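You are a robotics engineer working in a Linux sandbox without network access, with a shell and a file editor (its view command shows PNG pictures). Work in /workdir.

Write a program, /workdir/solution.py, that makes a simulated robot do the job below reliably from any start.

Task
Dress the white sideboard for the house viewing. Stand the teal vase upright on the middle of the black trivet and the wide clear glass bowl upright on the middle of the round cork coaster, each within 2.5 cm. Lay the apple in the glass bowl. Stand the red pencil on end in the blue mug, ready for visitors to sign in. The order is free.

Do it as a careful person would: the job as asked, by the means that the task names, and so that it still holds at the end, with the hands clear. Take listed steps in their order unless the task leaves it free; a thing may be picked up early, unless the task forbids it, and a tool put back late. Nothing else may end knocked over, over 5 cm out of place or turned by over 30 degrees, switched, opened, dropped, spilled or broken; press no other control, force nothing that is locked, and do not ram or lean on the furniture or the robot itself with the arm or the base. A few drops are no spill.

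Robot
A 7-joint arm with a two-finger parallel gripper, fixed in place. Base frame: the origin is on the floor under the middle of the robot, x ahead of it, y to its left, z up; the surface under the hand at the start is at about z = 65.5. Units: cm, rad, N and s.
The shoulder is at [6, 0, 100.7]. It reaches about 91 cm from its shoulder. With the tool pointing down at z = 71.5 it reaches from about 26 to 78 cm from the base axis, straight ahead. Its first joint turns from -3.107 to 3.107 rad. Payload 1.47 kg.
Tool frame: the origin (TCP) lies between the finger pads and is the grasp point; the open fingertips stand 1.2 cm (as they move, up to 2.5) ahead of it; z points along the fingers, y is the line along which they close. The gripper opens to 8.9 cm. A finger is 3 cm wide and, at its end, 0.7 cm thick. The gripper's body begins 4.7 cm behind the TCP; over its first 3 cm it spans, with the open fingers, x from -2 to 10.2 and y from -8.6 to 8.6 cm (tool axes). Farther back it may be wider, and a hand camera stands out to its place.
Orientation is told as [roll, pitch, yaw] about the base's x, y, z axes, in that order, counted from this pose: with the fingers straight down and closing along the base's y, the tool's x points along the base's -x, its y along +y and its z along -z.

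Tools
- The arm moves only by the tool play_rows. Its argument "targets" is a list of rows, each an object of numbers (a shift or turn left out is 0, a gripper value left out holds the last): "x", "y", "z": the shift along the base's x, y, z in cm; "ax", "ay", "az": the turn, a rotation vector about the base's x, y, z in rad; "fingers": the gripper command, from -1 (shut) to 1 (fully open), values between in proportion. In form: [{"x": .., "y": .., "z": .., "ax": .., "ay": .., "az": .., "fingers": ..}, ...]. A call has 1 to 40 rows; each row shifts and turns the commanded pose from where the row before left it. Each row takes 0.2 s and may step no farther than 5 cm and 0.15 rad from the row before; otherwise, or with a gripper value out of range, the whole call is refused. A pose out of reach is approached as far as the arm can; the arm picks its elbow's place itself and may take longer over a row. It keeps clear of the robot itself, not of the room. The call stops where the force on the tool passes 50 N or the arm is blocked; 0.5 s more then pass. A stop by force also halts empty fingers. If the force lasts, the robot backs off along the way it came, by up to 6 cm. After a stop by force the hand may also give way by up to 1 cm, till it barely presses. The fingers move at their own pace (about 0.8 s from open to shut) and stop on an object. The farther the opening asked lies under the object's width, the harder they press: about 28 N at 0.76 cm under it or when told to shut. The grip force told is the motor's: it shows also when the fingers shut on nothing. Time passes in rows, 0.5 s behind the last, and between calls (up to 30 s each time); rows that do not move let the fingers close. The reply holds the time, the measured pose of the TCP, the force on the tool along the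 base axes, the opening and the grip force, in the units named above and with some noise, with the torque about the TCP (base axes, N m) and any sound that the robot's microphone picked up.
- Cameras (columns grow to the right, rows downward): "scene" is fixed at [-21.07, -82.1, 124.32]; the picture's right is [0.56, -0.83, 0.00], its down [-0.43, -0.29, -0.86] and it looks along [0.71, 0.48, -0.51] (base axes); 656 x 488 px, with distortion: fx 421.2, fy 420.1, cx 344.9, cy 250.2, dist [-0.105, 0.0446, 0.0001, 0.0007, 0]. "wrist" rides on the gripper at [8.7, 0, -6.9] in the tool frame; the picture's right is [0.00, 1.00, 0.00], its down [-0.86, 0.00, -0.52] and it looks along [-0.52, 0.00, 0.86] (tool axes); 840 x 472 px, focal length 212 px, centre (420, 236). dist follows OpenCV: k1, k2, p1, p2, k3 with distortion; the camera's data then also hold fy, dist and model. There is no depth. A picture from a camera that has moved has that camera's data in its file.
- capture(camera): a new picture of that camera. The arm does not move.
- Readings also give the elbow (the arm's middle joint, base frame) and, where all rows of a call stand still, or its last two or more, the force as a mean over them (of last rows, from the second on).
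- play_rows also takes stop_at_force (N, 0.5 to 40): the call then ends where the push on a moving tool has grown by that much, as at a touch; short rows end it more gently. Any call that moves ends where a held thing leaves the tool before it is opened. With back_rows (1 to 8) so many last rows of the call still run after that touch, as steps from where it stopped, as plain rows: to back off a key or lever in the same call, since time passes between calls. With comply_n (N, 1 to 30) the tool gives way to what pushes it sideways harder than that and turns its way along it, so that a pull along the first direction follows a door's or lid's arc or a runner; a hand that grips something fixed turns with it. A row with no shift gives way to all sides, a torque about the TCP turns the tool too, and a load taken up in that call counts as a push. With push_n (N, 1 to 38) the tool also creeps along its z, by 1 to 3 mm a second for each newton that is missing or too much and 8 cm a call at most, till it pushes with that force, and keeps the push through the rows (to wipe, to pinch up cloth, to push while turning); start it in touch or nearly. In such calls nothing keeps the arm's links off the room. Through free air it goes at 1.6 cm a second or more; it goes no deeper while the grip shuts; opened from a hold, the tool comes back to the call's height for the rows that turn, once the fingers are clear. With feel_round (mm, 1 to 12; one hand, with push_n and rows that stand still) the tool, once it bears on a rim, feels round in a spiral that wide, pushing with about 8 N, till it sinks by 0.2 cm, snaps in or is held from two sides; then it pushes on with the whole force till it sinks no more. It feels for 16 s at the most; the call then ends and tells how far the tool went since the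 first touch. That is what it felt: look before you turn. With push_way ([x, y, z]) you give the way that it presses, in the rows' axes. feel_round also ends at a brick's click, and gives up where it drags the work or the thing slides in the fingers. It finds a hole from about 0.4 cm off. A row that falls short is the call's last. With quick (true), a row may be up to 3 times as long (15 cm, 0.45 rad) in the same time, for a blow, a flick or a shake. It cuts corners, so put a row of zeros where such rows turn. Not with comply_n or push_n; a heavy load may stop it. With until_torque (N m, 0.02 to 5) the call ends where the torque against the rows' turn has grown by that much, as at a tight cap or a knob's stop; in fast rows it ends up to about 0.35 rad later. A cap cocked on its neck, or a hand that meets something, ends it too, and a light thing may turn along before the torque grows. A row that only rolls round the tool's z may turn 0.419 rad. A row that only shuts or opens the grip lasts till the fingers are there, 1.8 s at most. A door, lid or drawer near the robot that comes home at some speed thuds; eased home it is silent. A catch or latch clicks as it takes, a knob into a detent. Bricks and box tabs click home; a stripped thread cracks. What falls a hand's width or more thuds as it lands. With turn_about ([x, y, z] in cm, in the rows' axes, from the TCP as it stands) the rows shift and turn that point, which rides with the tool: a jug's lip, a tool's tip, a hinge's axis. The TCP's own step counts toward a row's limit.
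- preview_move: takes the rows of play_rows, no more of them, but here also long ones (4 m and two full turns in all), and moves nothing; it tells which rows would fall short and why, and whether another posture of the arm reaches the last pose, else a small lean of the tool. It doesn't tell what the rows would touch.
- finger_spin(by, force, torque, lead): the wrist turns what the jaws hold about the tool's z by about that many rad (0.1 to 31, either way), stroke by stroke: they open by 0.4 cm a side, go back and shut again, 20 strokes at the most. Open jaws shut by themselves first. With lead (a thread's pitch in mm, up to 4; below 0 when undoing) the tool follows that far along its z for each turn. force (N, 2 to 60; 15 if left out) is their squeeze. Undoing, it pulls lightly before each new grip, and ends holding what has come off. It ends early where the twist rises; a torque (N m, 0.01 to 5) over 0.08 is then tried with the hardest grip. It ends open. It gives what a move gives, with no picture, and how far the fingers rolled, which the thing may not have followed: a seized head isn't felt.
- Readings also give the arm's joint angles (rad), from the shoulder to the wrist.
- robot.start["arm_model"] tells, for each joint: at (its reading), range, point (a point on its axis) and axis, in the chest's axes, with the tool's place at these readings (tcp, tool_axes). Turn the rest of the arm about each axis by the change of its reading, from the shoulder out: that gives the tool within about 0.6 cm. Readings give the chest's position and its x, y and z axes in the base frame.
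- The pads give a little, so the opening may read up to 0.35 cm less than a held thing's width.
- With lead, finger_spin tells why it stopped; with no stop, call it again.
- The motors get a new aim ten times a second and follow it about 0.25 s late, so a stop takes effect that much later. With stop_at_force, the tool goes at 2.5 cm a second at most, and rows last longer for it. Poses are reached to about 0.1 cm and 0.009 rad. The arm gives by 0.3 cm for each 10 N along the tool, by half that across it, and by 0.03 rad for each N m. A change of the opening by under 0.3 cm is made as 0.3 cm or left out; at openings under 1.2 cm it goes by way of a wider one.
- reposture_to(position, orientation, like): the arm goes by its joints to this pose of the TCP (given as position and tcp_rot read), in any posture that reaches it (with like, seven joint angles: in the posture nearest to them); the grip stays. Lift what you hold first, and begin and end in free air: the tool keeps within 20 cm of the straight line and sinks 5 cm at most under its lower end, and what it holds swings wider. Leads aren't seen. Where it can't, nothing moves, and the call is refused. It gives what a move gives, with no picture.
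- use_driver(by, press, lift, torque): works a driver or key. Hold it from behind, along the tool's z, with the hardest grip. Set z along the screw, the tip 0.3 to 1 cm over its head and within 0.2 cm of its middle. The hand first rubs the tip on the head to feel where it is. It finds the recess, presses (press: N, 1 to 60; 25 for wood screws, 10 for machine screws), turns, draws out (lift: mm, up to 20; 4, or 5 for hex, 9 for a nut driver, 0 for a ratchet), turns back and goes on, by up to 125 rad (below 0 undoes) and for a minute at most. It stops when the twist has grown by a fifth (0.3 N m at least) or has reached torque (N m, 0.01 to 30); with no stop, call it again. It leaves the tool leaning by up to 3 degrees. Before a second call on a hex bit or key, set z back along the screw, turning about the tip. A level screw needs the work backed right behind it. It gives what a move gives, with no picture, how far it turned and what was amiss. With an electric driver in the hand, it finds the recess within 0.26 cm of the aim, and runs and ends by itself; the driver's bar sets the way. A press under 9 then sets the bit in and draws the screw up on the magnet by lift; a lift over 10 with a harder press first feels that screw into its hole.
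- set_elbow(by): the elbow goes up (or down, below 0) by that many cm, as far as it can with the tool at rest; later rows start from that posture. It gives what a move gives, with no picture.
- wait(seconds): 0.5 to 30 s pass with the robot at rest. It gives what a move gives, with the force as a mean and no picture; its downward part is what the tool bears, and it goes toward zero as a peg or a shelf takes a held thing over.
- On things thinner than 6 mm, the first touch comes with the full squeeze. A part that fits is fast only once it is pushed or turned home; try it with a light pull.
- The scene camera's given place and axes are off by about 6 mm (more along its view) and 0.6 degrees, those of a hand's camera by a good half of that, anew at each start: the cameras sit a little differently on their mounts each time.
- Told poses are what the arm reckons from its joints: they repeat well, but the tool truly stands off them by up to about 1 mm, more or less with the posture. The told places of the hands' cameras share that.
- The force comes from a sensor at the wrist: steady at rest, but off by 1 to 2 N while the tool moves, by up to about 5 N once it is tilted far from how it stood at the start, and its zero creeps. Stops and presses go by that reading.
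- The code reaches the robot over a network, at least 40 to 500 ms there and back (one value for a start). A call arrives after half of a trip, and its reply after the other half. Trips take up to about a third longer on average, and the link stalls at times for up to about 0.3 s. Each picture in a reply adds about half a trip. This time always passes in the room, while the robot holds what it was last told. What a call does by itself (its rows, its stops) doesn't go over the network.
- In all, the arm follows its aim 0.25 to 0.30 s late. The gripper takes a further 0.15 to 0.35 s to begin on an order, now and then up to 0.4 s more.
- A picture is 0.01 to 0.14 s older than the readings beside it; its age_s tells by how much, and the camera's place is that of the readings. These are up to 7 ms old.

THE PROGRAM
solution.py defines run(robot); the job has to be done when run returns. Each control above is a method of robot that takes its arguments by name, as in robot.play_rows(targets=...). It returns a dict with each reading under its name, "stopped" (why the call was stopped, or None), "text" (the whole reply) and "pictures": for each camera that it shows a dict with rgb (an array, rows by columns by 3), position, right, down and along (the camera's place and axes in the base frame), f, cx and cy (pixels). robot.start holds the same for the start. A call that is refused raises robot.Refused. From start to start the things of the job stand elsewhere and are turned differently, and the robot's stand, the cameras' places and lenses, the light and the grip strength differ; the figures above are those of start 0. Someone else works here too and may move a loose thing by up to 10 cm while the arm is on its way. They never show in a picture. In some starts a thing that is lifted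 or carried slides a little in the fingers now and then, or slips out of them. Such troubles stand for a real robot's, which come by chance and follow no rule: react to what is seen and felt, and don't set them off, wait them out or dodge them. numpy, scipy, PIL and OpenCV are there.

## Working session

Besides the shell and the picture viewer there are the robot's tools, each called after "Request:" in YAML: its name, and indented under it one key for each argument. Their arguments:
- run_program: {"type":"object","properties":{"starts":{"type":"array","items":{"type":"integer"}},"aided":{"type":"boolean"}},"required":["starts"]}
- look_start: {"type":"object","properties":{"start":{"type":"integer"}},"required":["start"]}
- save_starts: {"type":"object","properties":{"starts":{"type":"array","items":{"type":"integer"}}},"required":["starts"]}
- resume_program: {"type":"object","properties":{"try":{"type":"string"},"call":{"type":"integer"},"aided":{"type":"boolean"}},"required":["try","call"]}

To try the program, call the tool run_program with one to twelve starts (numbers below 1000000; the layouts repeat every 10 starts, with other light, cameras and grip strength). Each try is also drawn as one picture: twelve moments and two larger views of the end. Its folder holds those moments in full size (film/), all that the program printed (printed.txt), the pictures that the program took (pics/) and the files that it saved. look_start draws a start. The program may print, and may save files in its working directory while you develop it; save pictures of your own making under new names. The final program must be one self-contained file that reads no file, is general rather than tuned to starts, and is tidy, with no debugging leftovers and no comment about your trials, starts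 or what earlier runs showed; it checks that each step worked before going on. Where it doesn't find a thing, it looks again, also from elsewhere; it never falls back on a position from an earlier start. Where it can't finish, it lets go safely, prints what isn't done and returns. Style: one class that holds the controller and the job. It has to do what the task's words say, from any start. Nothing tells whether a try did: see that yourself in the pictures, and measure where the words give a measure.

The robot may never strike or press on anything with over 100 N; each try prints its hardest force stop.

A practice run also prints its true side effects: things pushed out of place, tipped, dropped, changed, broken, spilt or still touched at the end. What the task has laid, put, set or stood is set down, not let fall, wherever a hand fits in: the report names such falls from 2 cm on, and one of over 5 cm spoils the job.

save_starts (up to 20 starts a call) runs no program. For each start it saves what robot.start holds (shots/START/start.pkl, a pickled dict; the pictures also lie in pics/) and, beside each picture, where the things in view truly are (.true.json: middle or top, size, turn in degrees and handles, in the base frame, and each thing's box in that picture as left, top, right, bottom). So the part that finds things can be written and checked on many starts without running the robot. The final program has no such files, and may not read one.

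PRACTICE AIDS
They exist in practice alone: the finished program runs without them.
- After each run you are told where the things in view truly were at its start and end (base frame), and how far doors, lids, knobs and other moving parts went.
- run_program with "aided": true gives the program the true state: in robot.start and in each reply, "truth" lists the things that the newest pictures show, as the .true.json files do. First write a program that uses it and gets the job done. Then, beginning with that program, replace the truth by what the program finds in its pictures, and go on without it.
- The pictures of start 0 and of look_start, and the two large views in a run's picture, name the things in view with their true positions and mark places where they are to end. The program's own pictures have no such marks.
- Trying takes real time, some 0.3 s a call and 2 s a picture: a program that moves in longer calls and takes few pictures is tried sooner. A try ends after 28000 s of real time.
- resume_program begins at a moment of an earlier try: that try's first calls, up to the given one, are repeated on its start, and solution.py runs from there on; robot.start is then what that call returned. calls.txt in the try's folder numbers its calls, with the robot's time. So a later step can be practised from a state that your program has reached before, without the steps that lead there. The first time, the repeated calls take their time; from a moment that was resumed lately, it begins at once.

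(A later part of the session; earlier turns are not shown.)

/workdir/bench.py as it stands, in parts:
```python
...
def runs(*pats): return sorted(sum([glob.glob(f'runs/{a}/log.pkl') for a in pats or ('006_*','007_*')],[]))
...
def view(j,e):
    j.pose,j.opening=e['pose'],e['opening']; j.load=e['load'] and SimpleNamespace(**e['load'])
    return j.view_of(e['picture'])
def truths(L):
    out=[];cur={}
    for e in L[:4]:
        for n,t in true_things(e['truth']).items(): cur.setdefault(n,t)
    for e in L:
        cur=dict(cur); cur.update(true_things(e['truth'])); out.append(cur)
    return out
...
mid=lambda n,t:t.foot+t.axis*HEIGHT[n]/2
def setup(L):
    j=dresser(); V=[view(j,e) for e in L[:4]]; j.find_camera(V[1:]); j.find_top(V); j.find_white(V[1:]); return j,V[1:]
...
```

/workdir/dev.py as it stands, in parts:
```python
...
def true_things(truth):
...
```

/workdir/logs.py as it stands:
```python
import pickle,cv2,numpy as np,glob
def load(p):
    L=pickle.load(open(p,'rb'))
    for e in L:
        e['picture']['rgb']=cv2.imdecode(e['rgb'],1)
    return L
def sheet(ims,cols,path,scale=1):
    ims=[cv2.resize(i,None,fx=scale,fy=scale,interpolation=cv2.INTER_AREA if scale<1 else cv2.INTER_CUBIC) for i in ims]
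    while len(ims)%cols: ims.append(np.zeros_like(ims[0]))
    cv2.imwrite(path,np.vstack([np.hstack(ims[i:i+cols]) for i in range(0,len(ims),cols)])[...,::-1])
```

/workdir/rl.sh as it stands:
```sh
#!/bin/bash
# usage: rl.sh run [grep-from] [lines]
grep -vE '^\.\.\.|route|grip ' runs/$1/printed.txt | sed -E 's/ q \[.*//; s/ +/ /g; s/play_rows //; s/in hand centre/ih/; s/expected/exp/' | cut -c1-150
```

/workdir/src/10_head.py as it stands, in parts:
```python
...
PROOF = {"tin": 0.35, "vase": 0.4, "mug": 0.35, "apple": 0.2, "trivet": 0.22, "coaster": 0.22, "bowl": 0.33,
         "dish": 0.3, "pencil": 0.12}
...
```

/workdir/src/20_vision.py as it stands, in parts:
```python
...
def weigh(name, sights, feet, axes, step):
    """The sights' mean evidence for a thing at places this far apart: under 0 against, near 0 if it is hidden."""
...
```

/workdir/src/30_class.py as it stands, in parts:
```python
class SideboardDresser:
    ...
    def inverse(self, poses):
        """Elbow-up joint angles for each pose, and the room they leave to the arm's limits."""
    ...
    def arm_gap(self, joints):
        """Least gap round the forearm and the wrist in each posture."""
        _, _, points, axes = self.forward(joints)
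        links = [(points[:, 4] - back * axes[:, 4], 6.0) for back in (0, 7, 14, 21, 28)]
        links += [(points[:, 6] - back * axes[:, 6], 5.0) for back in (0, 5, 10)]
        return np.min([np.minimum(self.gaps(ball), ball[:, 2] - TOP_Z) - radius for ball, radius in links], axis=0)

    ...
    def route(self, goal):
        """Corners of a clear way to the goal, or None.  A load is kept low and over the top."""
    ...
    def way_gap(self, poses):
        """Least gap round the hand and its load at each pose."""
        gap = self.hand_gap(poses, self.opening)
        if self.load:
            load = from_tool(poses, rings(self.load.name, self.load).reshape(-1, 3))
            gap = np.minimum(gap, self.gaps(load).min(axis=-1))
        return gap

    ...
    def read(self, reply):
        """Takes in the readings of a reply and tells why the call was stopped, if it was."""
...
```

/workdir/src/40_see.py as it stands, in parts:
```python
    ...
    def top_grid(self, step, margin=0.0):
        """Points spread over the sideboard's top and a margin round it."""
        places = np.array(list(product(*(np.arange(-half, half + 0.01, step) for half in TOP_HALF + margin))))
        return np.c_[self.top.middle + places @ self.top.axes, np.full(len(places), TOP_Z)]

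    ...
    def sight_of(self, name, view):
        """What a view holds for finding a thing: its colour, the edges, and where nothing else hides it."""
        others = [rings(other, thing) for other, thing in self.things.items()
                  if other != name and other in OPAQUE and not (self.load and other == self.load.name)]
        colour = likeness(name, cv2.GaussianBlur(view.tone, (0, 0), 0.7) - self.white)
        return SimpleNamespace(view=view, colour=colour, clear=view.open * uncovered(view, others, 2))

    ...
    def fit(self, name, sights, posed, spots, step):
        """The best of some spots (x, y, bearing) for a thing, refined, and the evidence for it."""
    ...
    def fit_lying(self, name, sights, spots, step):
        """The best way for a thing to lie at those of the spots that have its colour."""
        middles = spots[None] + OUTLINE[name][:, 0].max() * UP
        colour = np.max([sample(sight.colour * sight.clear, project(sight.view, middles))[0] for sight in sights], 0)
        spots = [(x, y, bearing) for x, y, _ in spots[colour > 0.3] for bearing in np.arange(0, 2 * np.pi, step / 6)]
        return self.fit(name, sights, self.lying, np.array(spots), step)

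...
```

```bash
cd /workdir && grep -vE '^\.\.\.|grip |find|route' runs/009_start21/printed.txt | sed -E 's/ +/ /g; s/feel \[[^]]*\] [0-9.]+ [0-9]/feel/' | cut -c1-170 | sed -n '/^put pencil -> False/,/^put_back -> None | call 152/p' | grep ' q '
```

```text
put pencil -> False | call 71 at [33.64 24.24 80.79 0.82 0. -0.12] w 0.0 F [0.5 0. 0. ] q [-0.01 0.04 0.73 2.5 -0.05 0.73 -0.06]
 feel -> False | call 91 at [ 57.73 -42.87 89.96 0.36 0. 0.15] w 7.99 F [0. 0. 0.] q [-0.74 0.72 0.01 1.23 0.14 1.13 -1.15]
 feel -> False | call 93 at [ 58.46 -42.66 85.52 0.36 -0. 0.15] w 7.99 F [-0.2 0. 0.3] q [-0.73 0.77 0.01 1.27 0.15 1.03 -1.16]
pick vase -> True | call 96 at [ 58.45 -42.81 88.86 0.36 -0.02 0.15] w 4.28 F [ 0.6 -0.8 2.7] q [-0.73 0.73 0.01 1.24 0.14 1.09 -1.15]
 glide [ 36.43 -21.68 89.34 0.43 0. 0.15] -> False | call 97 at [ 42.52 -27.28 89.66 0.42 -0. 0.15] w 0.0 F [0. 0. 4.8] q [-0.72 0. 0.03 2.28 0.19 0.8 -1.24]
put vase -> False | call 97 at [ 42.52 -27.28 89.66 0.42 -0. 0.15] w 0.0 F [0. 0. 4.8] q [-0.72 0. 0.03 2.28 0.19 0.8 -1.24]
 feel -> False | call 116 at [35.42 25.93 72.74 0.78 0. -0.24] w 3.46 F [0. 0. 0.1] q [ 0.74 0.38 -0.02 2.31 -0.01 0.69 -0.05]
 feel -> False | call 118 at [34.84 25.34 69.22 0.79 0. -0.24] w 3.46 F [-0.1 0. 0.1] q [ 0.74 0.47 -0.01 2.32 -0.01 0.59 -0.05]
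 feel -> True | call 120 at [34.69 25.17 68.24 0.79 0. -0.24] w 3.46 F [-0.1 0. 0.2] q [ 0.74 0.49 -0.01 2.33 -0.01 0.56 -0.05]
pick pencil -> True | call 123 at [34.67 25.23 71.38 0.79 0. -0.24] w 0.65 F [-0.1 -0.2 -0.3] q [ 0.74 0.4 -0.01 2.34 -0.02 0.64 -0.05]
 feel -> False | call 130 at [ 66.51 -25.41 78.97 0.91 -0. 1.05] w 0.65 F [ 0.2 -0.6 0.3] q [-0.27 1.1 -0.69 1.33 1.66 1.61 -2.31]
 feel -> True | call 132 at [ 66.52 -25.44 77.2 0.91 -0. 1.05] w 0.65 F [ 0.5 -0.5 1. ] q [-0.29 1.14 -0.67 1.32 1.66 1.6 -2.33]
put pencil -> True | call 134 at [ 60.6 -33.01 82.68 0.91 0. 1.05] w 2.99 F [ 0.3 -0.6 0.5] q [-0.45 1.08 -0.72 1.27 1.55 1.75 -2.31]
 feel -> False | call 141 at [ 46.46 -30.37 90.04 0.92 0. 0. ] w 8.03 F [ 0.1 -0.4 0. ] q [ 0.55 0.74 -1.44 1.95 0.8 1.21 -2.12]
 feel -> False | call 143 at [ 46.44 -30.37 85.5 0.93 -0. 0. ] w 8.03 F [ 0.1 -0.4 0. ] q [ 0.51 0.79 -1.35 2. 0.88 1.12 -2.17]
pick vase -> True | call 146 at [ 46.4 -30.37 88.66 0.93 -0.01 0. ] w 4.28 F [ 0.3 -0.4 -0.2] q [ 0.55 0.76 -1.42 1.98 0.83 1.17 -2.14]
 glide [ 36. -21. 89.35 0.96 0. 0. ] -> False | call 149 at [ 36.24 -21.19 90.48 0.96 -0.01 -0.01] w 4.28 F [-2.1 1.5 18. ] q [ 1.2 0.8 -1.95 2.44 0.8 1.19 -2.2 ]
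put vase -> False | call 149 at [ 36.24 -21.19 90.48 0.96 -0.01 -0.01] w 4.28 F [-2.1 1.5 18. ] q [ 1.2 0.8 -1.95 2.44 0.8 1.19 -2.2 ]
 glide [ 46.42 -30.33 90.52 0.93 -0. 0. ] -> False | call 150 at [ 43.85 -28.07 89.92 0.94 -0. -0. ] w 0.0 F [ 0.2 -0.3 0. ] q [ 0.72 0.69 -1.55 2.1 0.77 1.15 -2.14]
```

View /workdir/runs/009_start21/film.png

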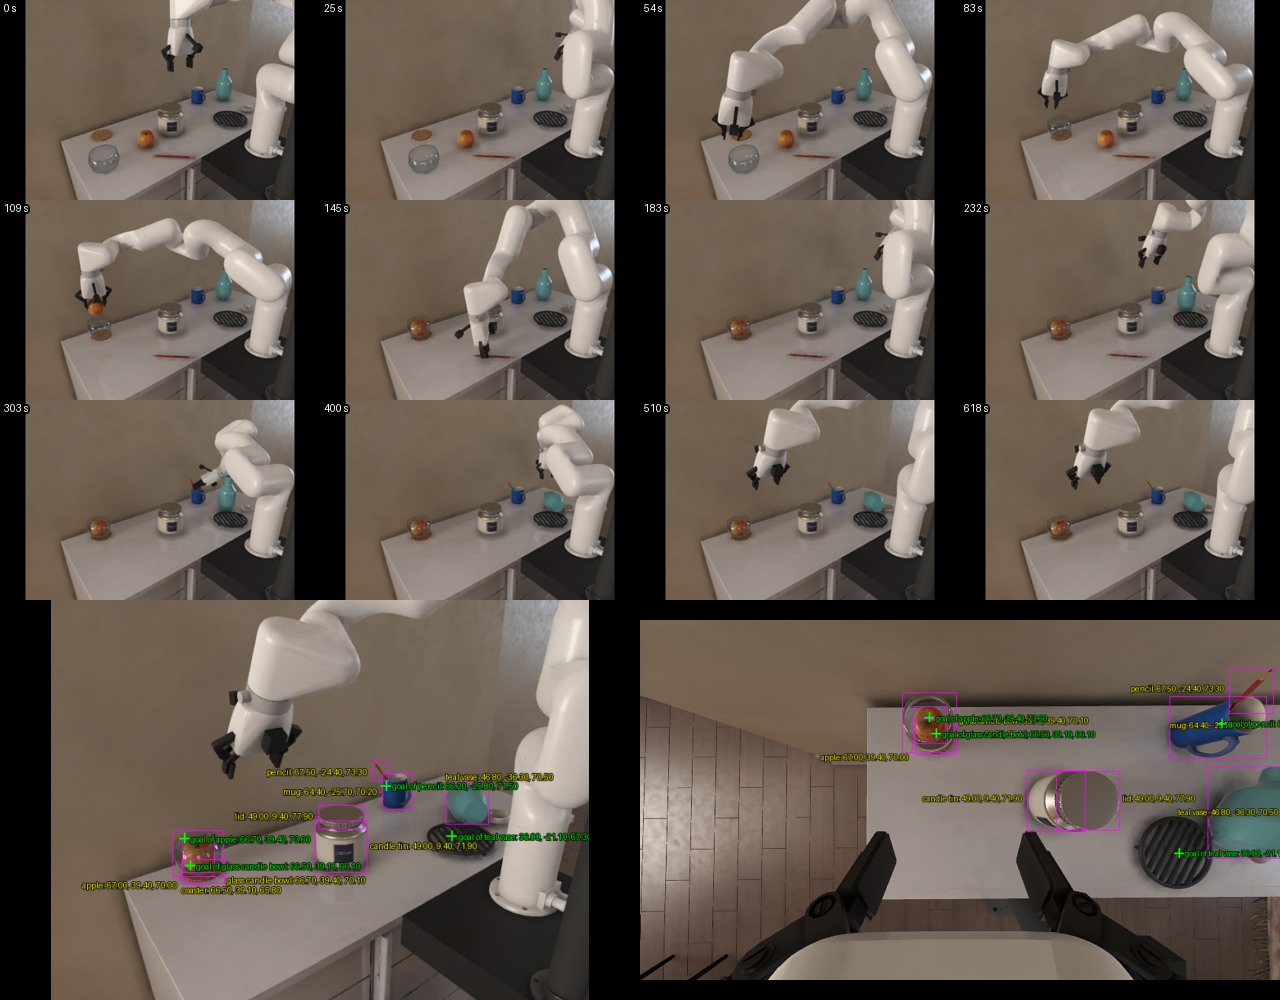

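```bash
cd /workdir && cp solution.py /tmp/sol_dev.py && sed -n '94,99p;144,152p' runs/009_start21/calls.txt | cut -c1-200; cat > solution.py <<'E'
def run(robot):
    s = robot.start
    print(s["position"], s["ft_force"], s["wrist_torque"], s["gripper_width"], s["grasp_force"])
    for cam in ("wrist", "scene"):
        r = robot.capture(camera=cam)
        print([{k: t.get(k) for k in ("centre", "tilt", "foot_top_z")} for t in r["truth"] if "vase" in t["name"]])
    r = robot.wait(seconds=1.0)
    print(r["position"], r["ft_force"], r["wrist_torque"], r["gripper_width"], r["grasp_force"])
E
```

```text
94 208.4 s capture
95 211.0 s play_rows
96 213.1 s play_rows
97 216.7 s play_rows
98 219.4 s play_rows
99 221.3 s play_rows
144 324.7 s capture
145 327.4 s play_rows
146 329.9 s play_rows
147 331.8 s play_rows
148 334.5 s play_rows
149 335.8 s play_rows
150 338.3 s play_rows
151 340.0 s play_rows
152 341.9 s play_rows
```

Request:
resume_program:
  try: "009_start21"
  call: 149
  aided: true

```text
start 21: the program ran to its end; ended at 338 s after 3 calls; force stops 0; side effects: teal vase is still touched; picture: runs/010_start21/film.png
truly, at the start (base frame, cm): teal vase middle [58.5, -42.6, 76.0], turned -167.0 degrees; trivet top [36.5, -21.7, 67.3], turned -30.0 degrees; glass candle bowl middle [41.6, 47.1, 69.5], turned 73.0 degrees; coaster top [66.5, 39.1, 66.1], turned 170.0 degrees; apple middle [45.8, 25.8, 68.8], turned -90.0 degrees; pencil middle [31.1, 21.7, 65.9], turned 47.0 degrees; mug middle [64.4, -25.7, 70.2], turned 175.0 degrees; lid middle [49.0, 9.4, 77.9], turned 180.0 degrees; candle tin middle [49.0, 9.4, 71.9], turned 180.0 degrees
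truly, at the end (base frame, cm): teal vase middle [35.5, -21.5, 77.9], turned -151.0 degrees; trivet top [36.0, -21.1, 67.3], turned -29.0 degrees; glass candle bowl middle [66.7, 39.4, 70.1], turned 87.0 degrees; coaster top [66.5, 39.1, 66.1], turned 170.0 degrees; apple middle [67.0, 39.4, 70.0], turned -89.0 degrees; pencil middle [67.5, -24.4, 73.3], turned 49.0 degrees; mug middle [64.4, -25.7, 70.2], turned 175.0 degrees; trivet middle [36.0, -21.1, 66.4], turned -29.0 degrees; small dish middle [37.5, -39.1, 67.0], turned 180.0 degrees; lid middle [49.0, 9.4, 77.9], turned 180.0 degrees; candle tin middle [49.0, 9.4, 71.9], turned 180.0 degrees
truly, parts that move: white sideboard upper dining drawer slides from 0 (shut) to 320 (open) mm: 0 at the start, 0 to 0 on the way, 0 at the end; sliding sideboard door slides from 0 (shut) to 390 (open) mm: 0 at the start, 0 to 0 on the way, 0 at the end
[36.23, -21.2, 90.47] [-2.1, 1.5, 18.0] [0.0, 0.15, 0.0] 4.28 27.9
[{'centre': [35.5, -21.5, 77.9], 'tilt': 2, 'foot_top_z': [67.1, 88.7]}]
[{'centre': [35.5, -21.5, 77.9], 'tilt': 2, 'foot_top_z': [67.1, 88.7]}]
[36.23, -21.2, 90.47] [-2.1, 1.3, 17.9] [0.0, 0.11, -0.01] 4.28 27.9
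```

```bash
cd /workdir && cp /tmp/sol_dev.py solution.py; grep -vE '^\.\.\.|grip ' runs/009_start28/printed.txt | sed -E 's/ q \[.*//; s/ +/ /g; s/play_rows //' | cut -c1-150 | sed -n '/^pick pencil -> True | call 70/,/^put_back/p;/^pick pencil -> True | call 130/,/^put_back/p;/^pick pencil -> True | call 199/,/^put_back/p' | grep -v 'find dish' | head -60
```

```text
pick pencil -> True | call 70 at [32.37 21.77 71.27 0.8 -0. 0.12] w 0.72 F [-0.3 0.1 -0.8]
 route [[32.0, 22.0, 87.0], [42.0, 34.0, 87.0], [51.0, 45.0, 88.0]] [51.12 45.34 88.01 -1.05 -0. -1.18] 2.7s
 * pic 19 call 75 pencil [50.3, 46.8, 85.2] tilt 74 z [76.8, 93.6] in hand centre [ 1.92 -0.07 2.59] expected [1.86 0. 2.64]
 find apple pic 19 False score 0.00 err 0.0 
 find mug pic 19 False score 0.17 err 0.0 
 aim [51.12 45.34 77.31 -1.05 -0. -1.18] -> [51.13 45.33 77.28 -1.05 -0. -1.2 ] | call 75
 feel [51.13 45.33 79.28 -1.05 -0. -1.2 ] 0.4 4 -> False | call 77 at [51.15 45.32 79.16 -1.05 -0. -1.2 ] w 0.72 F [1.7 2. 0.8]
 * pic 20 call 78 pencil [50.4, 46.8, 76.4] tilt 76 z [68.0, 84.8] in hand centre [ 1.97 -0.09 2.54] expected [1.88 0. 2.6 ]
 find mug pic 20 True score 0.54 err 5.7 [50.48 50.64 70.25]
 aim [51.13 45.33 77.28 -1.05 -0. -1.2 ] -> None | call 78
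put pencil -> False | call 79 at [51.12 45.35 88.01 -1.05 -0. -1.2 ] w 0.72 F [2. 2.1 0.1]
 route [[51.0, 45.0, 88.0], [54.0, 24.0, 80.0], [32.0, 22.0, 73.0]] [32.4 21.71 71.26 0.8 0. 0.12] 1.0s
 ! 83 207.4 stopped in row 22: touch [] [32.38, 21.7, 68.27] [0.2, 0.6, 0.6] 0.72
 feel [32.4 21.69 66.26 0.8 -0.01 0.12] 0.15 3 -> True | call 83 at [32.38 21.7 68.27 0.8 -0.01 0.12] w 0.72 F [0.2 0.6 0.6]
put_back -> None | call 85
pick pencil -> True | call 130 at [32.54 21.55 71.3 0.82 0. 0.12] w 0.68 F [ 0.2 0.3 -0.7]
 route [[33.0, 22.0, 87.0], [42.0, 33.0, 87.0], [51.0, 45.0, 88.0]] [51.12 45.42 88.01 -1.05 0. -1.18] 2.4s
 * pic 33 call 135 pencil [50.3, 46.9, 85.3] tilt 75 z [76.8, 93.7] in hand centre [ 1.91 -0.06 2.54] expected [1.86 0. 2.64]
 find apple pic 33 False score 0.00 err 0.0 
 find mug pic 33 False score 0.16 err 0.0 
 aim [51.12 45.42 77.31 -1.05 0. -1.18] -> [51.13 45.41 77.28 -1.05 0. -1.2 ] | call 135
 feel [51.13 45.41 79.28 -1.05 0. -1.2 ] 0.4 4 -> False | call 137 at [51.08 45.41 79.38 -1.06 0. -1.21] w 0.68 F [1.7 2.1 0.7]
 * pic 34 call 138 pencil [50.3, 47.0, 76.7] tilt 76 z [68.3, 85.2] in hand centre [ 1.87 -0.09 2.61] expected [1.88 0. 2.6 ]
 find mug pic 34 True score 0.62 err 5.3 [50.56 50.34 70.25]
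 aim [51.13 45.41 77.28 -1.05 0. -1.2 ] -> None | call 138
put pencil -> False | call 139 at [51.18 45.37 87.98 -1.05 -0. -1.2 ] w 0.68 F [1.9 1.8 0.3]
 route [[51.0, 45.0, 88.0], [18.0, 42.0, 78.0], [33.0, 22.0, 78.0]] [32.59 21.58 71.25 0.82 0. 0.12] 1.2s
 ! 141 356.4 stopped in row 13: the held thing left the tool ['heard: thud'] [31.51, 23.1, 78.23] [0.0, 0.3, -0.2] 0.0
 glide [32.59 21.58 78.25 0.82 0. 0.12] -> False | call 141 at [31.51 23.1 78.23 0.79 0. 0.1 ] w 0.0 F [ 0. 0.3 -0.2]
put_back -> None | call 143
pick pencil -> True | call 199 at [29.71 24.6 71.53 1.31 0. 0.48] w 0.68 F [-0.3 1. -1.1]
 route [[30.0, 25.0, 88.0], [41.0, 35.0, 88.0], [52.0, 45.0, 89.0]] [51.9 44.55 89.07 2.61 -0. -0.82] 1.6s
 * pic 47 call 204 pencil [53.4, 43.7, 85.4] tilt 89 z [77.0, 93.8] in hand centre [1.48 0.05 3.79] expected [1.6 0. 3.83]
 find mug pic 47 True score 0.48 err 0.2 [51.05 45.17 70.25]
 aim [51.9 44.55 78.37 2.61 -0. -0.82] -> [51.56 44.88 78.37 2.62 -0. -0.82] | call 204
 feel [51.56 44.88 80.37 2.62 -0. -0.82] 0.4 4 -> False | call 206 at [51.59 44.93 80.26 2.63 -0. -0.83] w 0.68 F [-4.1 -0.8 -2.7]
 * pic 48 call 207 pencil [53.1, 44.1, 76.6] tilt 89 z [68.2, 85.0] in hand centre [1.52 0.01 3.75] expected [1.6 0. 3.83]
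 find mug pic 48 True score 1.18 err 0.1 [51.16 45.15 70.25]
 aim [51.56 44.88 78.37 2.62 -0. -0.82] -> None | call 207
 route [[52.0, 45.0, 91.0], [53.0, 44.0, 91.0]] [52.78 44.21 90.77 2.62 -0. -0.2 ] 0.1s
 * pic 49 call 212 pencil [52.2, 44.6, 86.8] tilt 85 z [81.0, 92.6] in hand centre [ 1.46 -0.01 3.75] expected [0.68 0. 5.46]
 find mug pic 49 True score 1.00 err 0.2 [51.21 45.25 70.25]
 aim [52.78 44.21 80.07 2.62 -0. -0.2 ] -> None | call 212
 route [[53.0, 44.0, 91.0], [52.0, 45.0, 90.0]] [51.92 44.84 89.59 2.62 -0. -0.72] 0.0s
 * pic 50 call 215 pencil [53.1, 44.2, 85.7] tilt 88 z [77.5, 93.9] in hand centre [1.55 0.01 3.76] expected [1.73 0. 4.2 ]
 find mug pic 50 True score 0.78 err 0.2 [51.13 45.17 70.25]
 aim [51.92 44.84 78.89 2.62 -0. -0.72] -> [51.73 44.83 78.62 2.62 -0. -0.78] | call 215
 feel [51.73 44.83 80.62 2.62 -0. -0.78] 0.4 4 -> False | call 217 at [51.73 44.83 80.51 2.61 -0. -0.78] w 0.68 F [-4.4 -1. -2.2]
 * pic 51 call 218 pencil [53.1, 44.1, 76.8] tilt 89 z [68.5, 85.1] in hand centre [1.51 0.05 3.73] expected [1.7 0. 3.99]
 find mug pic 51 True score 1.17 err 0.2 [51.08 45.15 70.25]
 aim [51.73 44.83 78.62 2.62 -0. -0.78] -> None | call 218
 route [[52.0, 45.0, 91.0], [53.0, 44.0, 91.0]] [52.55 44.3 90.73 2.62 -0. -0.3 ] 0.1s
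 * pic 52 call 223 pencil [52.2, 44.5, 86.7] tilt 85 z [80.3, 93.1] in hand centre [1.59 0.02 3.74] expected [1.04 0. 5.37]
 find mug pic 52 True score 1.16 err 0.2 [51.21 45.25 70.25]
 aim [52.55 44.3 80.03 2.62 -0. -0.3 ] -> None | call 223
put pencil -> False | call 223 at [52.53 44.3 90.75 2.62 0. -0.31] w 0.68 F [-1. -0.6 -0.7]
 route [[53.0, 44.0, 91.0], [30.0, 36.0, 83.0], [30.0, 25.0, 83.0]] [29.76 24.6 71.53 1.31 0. 0.48] 1.3s
 ! 227 574.6 stopped in row 22: touch [] [29.81, 24.53, 68.48] [-0.1, 0.6, 0.5] 0.68
 feel [29.82 24.54 66.53 1.31 0.01 0.48] 0.15 3 -> True | call 227 at [29.81 24.53 68.48 1.31 0.01 0.48] w 0.68 F [-0.1 0.6 0.5]
put_back -> None | call 229
```

```bash
cd /workdir; ./rl.sh 009_start26 | sed -n '/check apple/,/^pick pencil/p;/check vase/,/^pick pencil/p' | head -30; echo; ./rl.sh 009_start23 | grep -B3 'pick pencil' | head -14
```

```text
check apple -> True | call 58
 best_grasp pencil -> [ 32.29 -10.81 68.56 -1.75 0. -0.48] | call 59
 find pencil pic 16 True score 0.58 err 0.7 [33.78 -3.9 65.9 ]
 best_grasp pencil -> [32.88 -9.01 68.56 -1.75 0. -0.48] | call 63
 find pencil pic 17 True score 0.57 err 0.2 [33.5 -4.78 65.9 ]
 feel [ 32.13 -11.92 72.55 -1.76 0. -0.48] 0.45 5 -> False | call 67 at [ 32.17 -11.97 72.64 -1.77 -0. -0.48] w 3.52 F [ 0.1 -0.5 0.2]
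 find pencil pic 18 True score 0.40 err 0.6 [33.78 -3.98 65.9 ]
 feel [32.71 -9.39 69.18 -1.77 0. -0.48] 0.45 5 -> False | call 69 at [32.67 -9.29 69.13 -1.76 0.01 -0.48] w 3.52 F [ 0. -0.2 0.3]
 find pencil pic 19 False score -0.02 err 0.0 
pick pencil -> False | call 71 at [ 31.79 -14.13 78.33 -1.77 -0. -0.48] w 3.52 F [ 0.1 -0.6 0.4]
check vase -> True | call 159
 best_grasp pencil -> [ 32.18 -11.17 68.56 -1.74 0. -0.48] | call 160
 find pencil pic 42 True score 0.57 err 0.2 [33.58 -4.78 65.9 ]
 feel [ 32.34 -11.94 72.55 -1.74 0. -0.48] 0.45 5 -> False | call 165 at [ 32.32 -11.91 72.5 -1.75 0. -0.48] w 3.48 F [ 0. -0.1 0.1]
 find pencil pic 43 True score 0.38 err 0.2 [33.7 -4.48 65.9 ]
 feel [32.59 -9.88 69.18 -1.77 0. -0.48] 0.45 5 -> False | call 167 at [32.62 -9.85 69.18 -1.77 -0. -0.48] w 3.48 F [ 0.4 -0.3 -0.1]
 find pencil pic 44 False score -0.01 err 0.0 
 best_grasp pencil -> [32.65 -9.57 68.56 -1.77 0. -0.48] | call 169
 find pencil pic 45 True score 0.57 err 0.2 [33.72 -4.7 65.9 ]
 feel [ 32.67 -11.89 72.55 -1.72 0. -0.48] 0.45 5 -> False | call 173 at [ 32.78 -11.95 72.47 -1.71 0. -0.49] w 3.48 F [ 0.1 -0.5 0.2]
 find pencil pic 46 True score 0.36 err 0.8 [33.92 -3.84 65.9 ]
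 feel [32.95 -9.27 69.18 -1.75 0. -0.48] 0.45 5 -> False | call 175 at [32.92 -9.27 69.21 -1.75 -0. -0.48] w 3.48 F [-0.1 -0.5 0.1]
 find pencil pic 47 False score 0.00 err 0.0 
pick pencil -> False | call 177 at [ 32.18 -13.97 78.3 -1.75 0.01 -0.48] w 3.48 F [ 0.2 0. -0.2]

 find apple pic 17 True score 0.85 err 0.2 [43.81 61.08 69.83]
check apple -> True | call 64
 best_grasp pencil -> None | call 65
pick pencil -> False | call 65 at [40.68 59.23 88.16 3.63 -0. -0.3 ] w 3.43 F [0.1 0.2 0. ]
--
 find vase pic 26 True score 1.29 err 0.2 [42.67 12.27 77.8 ]
check vase -> True | call 100
 best_grasp pencil -> None | call 101
pick pencil -> False | call 101 at [41.47 11.04 98.31 0.85 0. 0.15] w 3.43 F [0.2 0.1 0.1]
survey -> None | call 113
 best_grasp pencil -> None | call 114
pick pencil -> False | call 114 at [15.65 55.23 97.1 0.78 -0. 0.55] w 3.52 F [0.3 0. 0.4]
survey -> None | call 126
 best_grasp pencil -> None | call 127
```

```bash
cd /workdir && grep -E 'call (7[0-9]|13[0-9]|14[0-3]) ' runs/009_start28/printed.txt | grep ' q ' | sed -E 's/ +/ /g; s/feel \[[^]]*\] [0-9.]+ [0-9]/feel/' | cut -c1-170; sed -n '131,143p' runs/009_start28/calls.txt | tr '\n' ';'; cat > t1.py <<'E'
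from bench import *
L=load('runs/009_start28/log.pkl'); j,V=setup(L)
for i in (19,20,22,33,34,35): 
    e=L[i]; print(i,e['call'],{n:t.foot for n,t in true_things(e['truth']).items() if n=='tin'}, e['things']['tin']['foot'])
e=L[34]; j.things={n:SimpleNamespace(**t) for n,t in e['things'].items()}; j.load=SimpleNamespace(**e['load']); j.opening=0.7
j.pose=np.array([51.18,45.37,87.98,-1.05,0,-1.2]); j.things['mug'].foot=np.array([50.56,50.34,65.5])
r=j.route(np.array([32.59,21.58,71.25,0.82,0,0.12])); print(r)
P=np.vstack([np.linspace(a,b,10) for a,b in zip([j.pose,*r],r)])
q,room=j.inverse(P)
for p,g,a,qq in zip(P,j.way_gap(P),j.arm_gap(q),q): print(p,round(g,1),round(a,1),qq)
E
python3 t1.py | head -40
```

```text
pick pencil -> True | call 70 at [32.37 21.77 71.27 0.8 -0. 0.12] w 0.72 F [-0.3 0.1 -0.8] q [ 0.67 0.24 0.04 2.78 0.13 0. -0.22]
 feel -> False | call 77 at [51.15 45.32 79.16 -1.05 -0. -1.2 ] w 0.72 F [1.7 2. 0.8] q [0.37 0.98 0.11 1.41 1.19 1.3 0.8 ]
put pencil -> False | call 79 at [51.12 45.35 88.01 -1.05 -0. -1.2 ] w 0.72 F [2. 2.1 0.1] q [0.36 0.8 0.12 1.47 1.17 1.34 0.91]
pick pencil -> True | call 130 at [32.54 21.55 71.3 0.82 0. 0.12] w 0.68 F [ 0.2 0.3 -0.7] q [ 0.68 0.24 0.04 2.78 0.25 0.01 -0.34]
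 feel -> False | call 137 at [51.08 45.41 79.38 -1.06 0. -1.21] w 0.68 F [1.7 2.1 0.7] q [0.41 0.98 0.06 1.41 1.23 1.32 0.78]
put pencil -> False | call 139 at [51.18 45.37 87.98 -1.05 -0. -1.2 ] w 0.68 F [1.9 1.8 0.3] q [0.4 0.81 0.06 1.46 1.2 1.37 0.91]
 glide [32.59 21.58 78.25 0.82 0. 0.12] -> False | call 141 at [31.51 23.1 78.23 0.79 0. 0.1 ] w 0.0 F [ 0. 0.3 -0.2] q [ 0.86 -0.06 -0.13 2.78 -0.01 0.32 -0.05]
131 318.8 s play_rows;132 324.7 s play_rows;133 330.6 s play_rows;134 332.1 s play_rows;135 332.5 s capture;136 334.8 s play_rows;137 340.1 s play_rows;138 340.4 s capture;139 343.3 s play_rows;140 352.8 s play_rows;141 356.4 s play_rows;142 358.2 s play_rows;143 360.3 s play_rows;19 75 {'tin': array([36.8, 38.2, 65.5])} [36.98 38.05 65.5 ]
20 78 {'tin': array([36.8, 38.2, 65.5])} [36.98 38.05 65.5 ]
22 92 {'tin': array([36.8, 38.2, 65.5])} [36.98 38.05 65.5 ]
33 135 {'tin': array([36.8, 38.2, 65.5])} [36.9  38.13 65.5 ]
34 138 {'tin': array([36.8, 38.2, 65.5])} [36.9  38.13 65.5 ]
35 149 {'tin': array([39.3, 29.6, 65.5])} [36.9  38.13 65.5 ]
[[51.18 45.37 87.98 -1.05  0.   -1.2 ]
 [52.84 34.5  83.8  -0.58  0.   -0.87]
 [32.59 21.58 75.25  0.82  0.    0.12]
 [32.59 21.58 71.25  0.82  0.    0.12]]
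[51.18 45.37 87.98 -1.05  0.   -1.2 ] 1.9 8.7 [0.21 0.83 0.34 1.48 1.03 1.25 0.95]
[51.18 45.37 87.98 -1.05  0.   -1.2 ] 1.9 8.7 [0.21 0.83 0.34 1.48 1.03 1.25 0.95]
[51.18 45.37 87.98 -1.05  0.   -1.2 ] 1.9 8.7 [0.21 0.83 0.34 1.48 1.03 1.25 0.95]
[51.18 45.37 87.98 -1.05  0.   -1.2 ] 1.9 8.7 [0.21 0.83 0.34 1.48 1.03 1.25 0.95]
[51.18 45.37 87.98 -1.05  0.   -1.2 ] 1.9 8.7 [0.21 0.83 0.34 1.48 1.03 1.25 0.95]
[51.18 45.37 87.98 -1.05  0.   -1.2 ] 1.9 8.7 [0.21 0.83 0.34 1.48 1.03 1.25 0.95]
[51.18 45.37 87.98 -1.05  0.   -1.2 ] 1.9 8.7 [0.21 0.83 0.34 1.48 1.03 1.25 0.95]
[51.18 45.37 87.98 -1.05  0.   -1.2 ] 1.9 8.7 [0.21 0.83 0.34 1.48 1.03 1.25 0.95]
[51.18 45.37 87.98 -1.05  0.   -1.2 ] 1.9 8.7 [0.21 0.83 0.34 1.48 1.03 1.25 0.95]
[51.18 45.37 87.98 -1.05  0.   -1.2 ] 1.9 8.7 [0.21 0.83 0.34 1.48 1.03 1.25 0.95]
[51.18 45.37 87.98 -1.05  0.   -1.2 ] 1.9 8.7 [0.21 0.83 0.34 1.48 1.03 1.25 0.95]
[51.36 44.16 87.52 -1.    0.   -1.16] 1.4 9.2 [0.21 0.84 0.32 1.44 0.96 1.29 0.96]
[51.55 42.95 87.05 -0.95  0.   -1.13] 1.2 9.8 [0.21 0.86 0.3  1.39 0.9  1.34 0.97]
[51.73 41.75 86.59 -0.89  0.   -1.09] 2.2 10.4 [0.21 0.88 0.29 1.35 0.84 1.39 0.97]
[51.92 40.54 86.12 -0.84  0.   -1.05] 3.5 11.0 [0.22 0.9  0.27 1.3  0.78 1.43 0.96]
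[52.1  39.33 85.66 -0.79  0.   -1.02] 4.8 11.0 [0.23 0.91 0.25 1.26 0.73 1.47 0.95]
[52.28 38.12 85.19 -0.74  0.   -0.98] 5.9 10.9 [0.23 0.93 0.24 1.22 0.68 1.51 0.93]
[52.47 36.91 84.73 -0.69  0.   -0.94] 7.0 10.9 [0.24 0.94 0.22 1.19 0.63 1.55 0.91]
[52.65 35.7  84.26 -0.63  0.   -0.91] 8.0 10.8 [0.25 0.95 0.2  1.16 0.58 1.58 0.88]
[52.84 34.5  83.8  -0.58  0.   -0.87] 8.1 10.7 [0.25 0.96 0.19 1.13 0.54 1.6  0.85]
[52.84 34.5  83.8  -0.58  0.   -0.87] 8.1 10.7 [0.25 0.96 0.19 1.13 0.54 1.6  0.85]
[50.59 33.06 82.85 -0.43  0.   -0.76] 6.5 9.4 [0.32 0.87 0.14 1.26 0.44 1.56 0.74]
[48.34 31.63 81.9  -0.27  0.   -0.65] 5.1 7.9 [0.38 0.76 0.1  1.42 0.35 1.47 0.62]
[46.09 30.19 80.95 -0.11  0.   -0.54] 3.6 6.4 [0.45 0.64 0.07 1.61 0.27 1.35 0.51]
[43.84 28.76 80.    0.04  0.   -0.43] 2.6 5.2 [0.51 0.52 0.05 1.81 0.2  1.19 0.41]
[41.59 27.32 79.05  0.2   0.   -0.32] 2.1 4.6 [0.57 0.41 0.03 2.02 0.13 1.01 0.32]
[39.34 25.89 78.1   0.35  0.   -0.21] 2.2 4.8 [0.62 0.3  0.01 2.23 0.07 0.82 0.23]
[37.09 24.45 77.15  0.51  0.   -0.1 ] 3.1 6.0 [0.66 0.19 0.   2.43 0.03 0.61 0.13]
[34.84 23.02 76.2   0.66  0.    0.01] 4.0 8.0 [0.67 0.11 0.   2.63 0.   0.39 0.01]
[32.59 21.58 75.25  0.82  0.    0.12] 2.6 10.5 [ 0.68  0.06  0.01  2.81  0.09  0.16 -0.22]
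```

View /workdir/runs/009_start28/film.png

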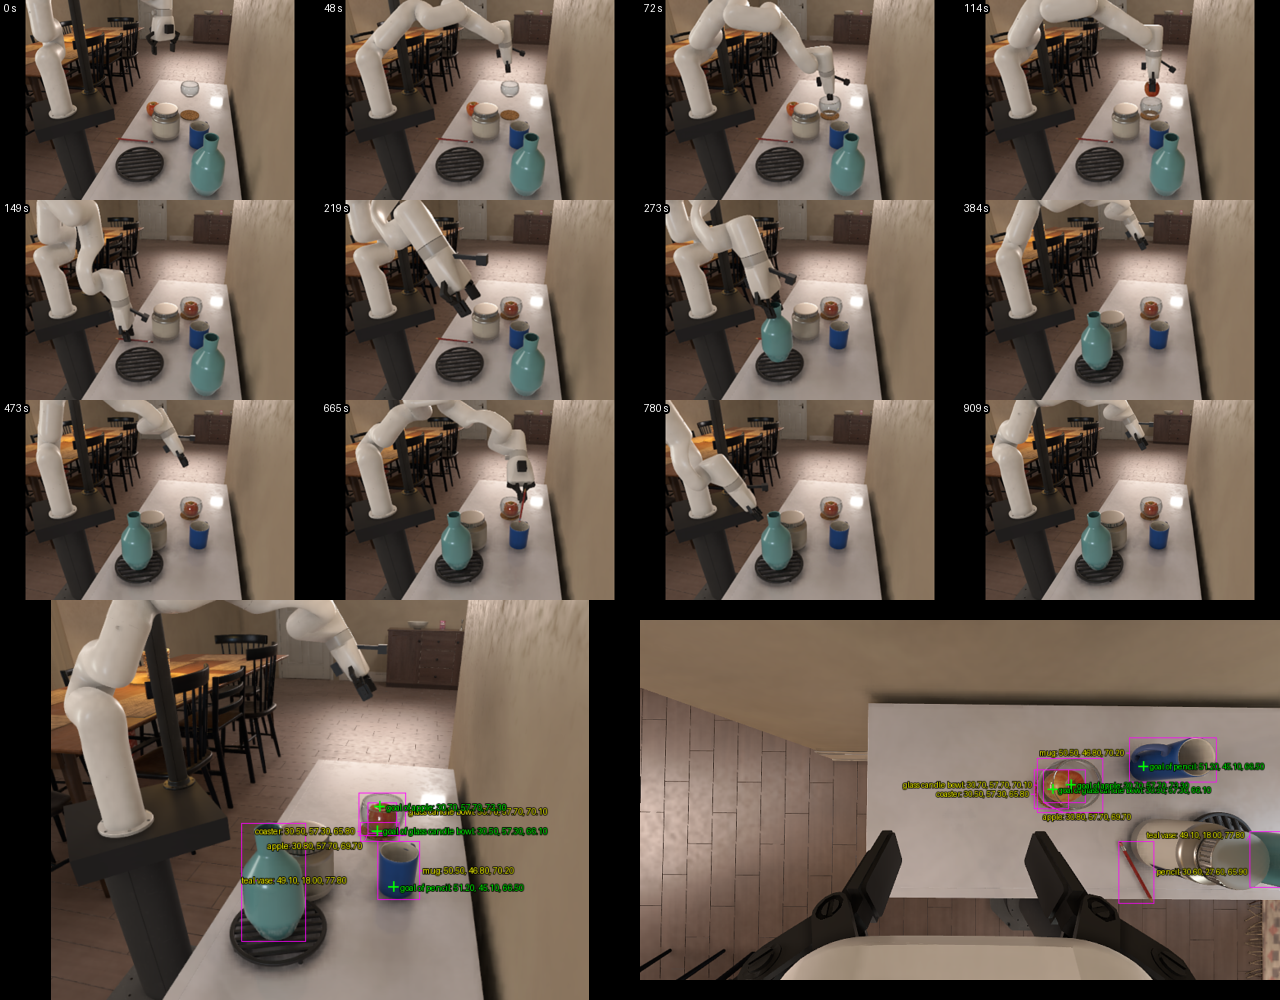

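```bash
cd /workdir && cat > t_watch.py <<'E'
from bench import *
import re
rows=[]
for p in runs(*sys.argv[1:]):
    L=load(p); j,V=setup(L); T=truths(L)
    txt=open(p.replace('log.pkl','printed.txt')).read()
    for n,i in re.findall(r'find (\w+) pic (\d+)',txt):
        i=int(i); e=L[i]
        if n=='dish' or n not in e['things'] or e['pose'][2]>95.5 and e['opening']>8.7 and not e['load']: continue
        j.things={k:SimpleNamespace(**t) for k,t in e['things'].items()}
        v=view(j,e); old=j.things[n]; true=T[i][n]; S=[j.sight_of(n,v)]
        if old.axis[2]<0.7 and n=='vase' or (n=='pencil' and old.axis[2]>0.3): continue
        step=0.5 if n in('bowl','tin','pencil') else 1.0
        spots=j.top_grid(step); d=np.linalg.norm((spots-mid(n,old))[:,:2],axis=1)
        if n=='pencil':
            a=j.fit(n,S,j.lying,np.array([[*mid(n,old)[:2],np.arctan2(old.axis[1],old.axis[0])]]),0.5); b=j.fit_lying(n,S,spots[d<13],step)
        else:
            a=j.fit(n,S,j.standing,old.foot[None]*[1,1,0],step); b=j.fit(n,S,j.standing,spots[d<13],step)
        err=lambda t:np.linalg.norm((mid(n,t)-mid(n,true))[:2]) if t else -1
        at=weigh(n,S,old.foot[None],old.axis[None],0.39)[0]
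        rows.append((p.split('/')[1],i,n,err(old),at,a[1],err(a[0]),b[1],err(b[0]),e['pose'][2],e['pose'][5]))
pickle.dump(rows,open('watch_rows.pkl','wb'))
print('run pic name | prior err, score there | near score err | best score err | z pitch')
for r in rows:
    if r[3]>1.5 or r[6]>0.9 or (r[8]>1.2 and r[7]>0.7*PROOF[r[2]]) : print('%s %d %s | %.1f %.2f | %.2f %.1f | %.2f %.1f | %.0f %.2f'%r)
print(len(rows))
E
time python3 t_watch.py '008_*' '009_*'
```

```text
run pic name | prior err, score there | near score err | best score err | z pitch
008_start12 5 bowl | 7.3 -0.38 | -0.30 6.2 | 0.87 0.3 | 78 0.15
008_start12 21 mug | 0.3 0.00 | 0.00 1.8 | 0.12 7.8 | 90 1.05
008_start15 31 mug | 0.3 0.00 | 0.00 1.3 | 0.10 7.5 | 90 1.05
008_start17 5 bowl | 5.3 -0.26 | -0.22 4.2 | 0.78 0.2 | 78 0.30
008_start17 21 mug | 0.1 0.00 | 0.00 1.6 | 0.13 7.1 | 90 1.18
008_start17 22 mug | 0.1 0.00 | 0.00 1.6 | 0.07 5.8 | 81 1.18
009_start20 19 mug | 0.5 0.00 | 0.00 2.1 | 0.04 4.8 | 90 1.18
009_start20 20 mug | 0.5 0.00 | 0.03 1.0 | 0.08 2.9 | 81 1.18
009_start20 24 apple | 0.1 -0.10 | 0.04 1.2 | 0.00 13.6 | 85 0.45
009_start21 31 mug | 0.2 0.00 | 0.00 1.5 | 0.13 7.0 | 88 1.06
009_start22 19 mug | 0.2 0.00 | 0.00 1.8 | 0.12 5.6 | 88 1.06
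009_start22 22 vase | 9.0 -0.48 | -0.44 9.7 | 1.39 0.2 | 95 0.45
009_start23 5 bowl | 7.1 -0.36 | -0.12 6.8 | 0.89 0.2 | 78 0.44
009_start23 42 mug | 0.4 0.00 | 0.00 1.2 | 0.04 7.2 | 88 1.30
009_start23 43 mug | 0.4 0.00 | 0.07 1.8 | 0.10 3.3 | 79 1.26
009_start24 5 bowl | 6.8 -0.34 | -0.14 6.7 | 0.32 0.1 | 77 0.45
009_start24 6 bowl | 6.8 -0.31 | -0.19 6.2 | 0.60 0.1 | 83 0.45
009_start24 13 mug | 0.1 0.00 | 0.00 1.7 | 0.14 8.1 | 89 0.82
009_start25 36 apple | 0.1 -0.10 | 0.17 0.7 | 0.26 2.9 | 69 0.60
009_start25 37 apple | 2.9 -0.20 | -0.12 1.8 | -0.03 16.1 | 89 -0.70
009_start25 38 apple | 2.9 -0.18 | -0.14 3.2 | 0.03 15.4 | 80 -0.72
009_start25 39 apple | 2.9 -0.11 | -0.09 3.4 | 0.04 9.4 | 91 -0.28
009_start25 40 apple | 2.9 -0.17 | -0.13 1.8 | -0.03 16.1 | 89 -0.70
009_start25 41 apple | 2.9 -0.18 | -0.12 2.9 | 0.03 13.3 | 80 -0.70
009_start25 42 apple | 2.9 -0.15 | -0.08 2.1 | 0.10 10.8 | 90 -0.38
009_start26 29 pencil | 1.7 0.26 | 0.48 0.9 | 0.56 0.2 | 78 -0.48
009_start26 38 tin | 0.1 -0.11 | 0.32 1.3 | 0.40 1.5 | 86 -0.15
009_start26 42 pencil | 1.5 0.22 | 0.56 0.3 | 0.57 0.2 | 78 -0.48
009_start26 44 pencil | 0.2 -0.10 | -0.07 0.9 | -0.07 3.4 | 69 -0.48
009_start26 51 pencil | 1.5 0.27 | 0.56 0.3 | 0.57 0.1 | 78 -0.49
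009_start26 60 pencil | 1.5 0.20 | 0.57 0.4 | 0.57 0.3 | 78 -0.48
009_start26 69 pencil | 1.6 0.22 | 0.54 0.4 | 0.56 0.2 | 78 -0.48
009_start27 5 bowl | 5.4 -0.28 | -0.21 4.0 | 1.09 0.2 | 77 0.30
009_start27 21 mug | 0.3 0.00 | 0.00 1.8 | 0.09 6.3 | 88 1.06
009_start28 14 tin | 0.2 -0.11 | 0.27 1.1 | 0.05 10.1 | 76 -0.00
009_start28 20 mug | 0.3 0.07 | 0.70 0.1 | 0.54 5.7 | 79 -1.20
009_start28 34 mug | 0.2 0.04 | 0.63 0.1 | 0.62 5.3 | 79 -1.21
009_start29 19 mug | 0.2 0.00 | 0.00 1.5 | 0.14 8.6 | 90 1.07
009_start29 20 mug | 0.2 0.00 | 0.00 1.5 | 0.11 6.9 | 81 1.06
009_start29 24 vase | 0.1 0.57 | 1.00 0.1 | 0.31 4.4 | 86 0.15
009_start29 37 vase | 0.0 0.59 | 0.97 0.1 | 0.31 4.4 | 86 0.15
009_start29 44 vase | 0.0 0.54 | 0.99 0.1 | 0.34 4.1 | 86 0.15
009_start29 51 vase | 0.2 0.64 | 0.98 0.1 | 0.32 4.5 | 86 0.16
009_start29 58 vase | 0.1 0.59 | 0.95 0.1 | 0.34 3.9 | 85 0.15
424
real	2m30.985s
user	2m28.855s
sys	0m0.938s
```

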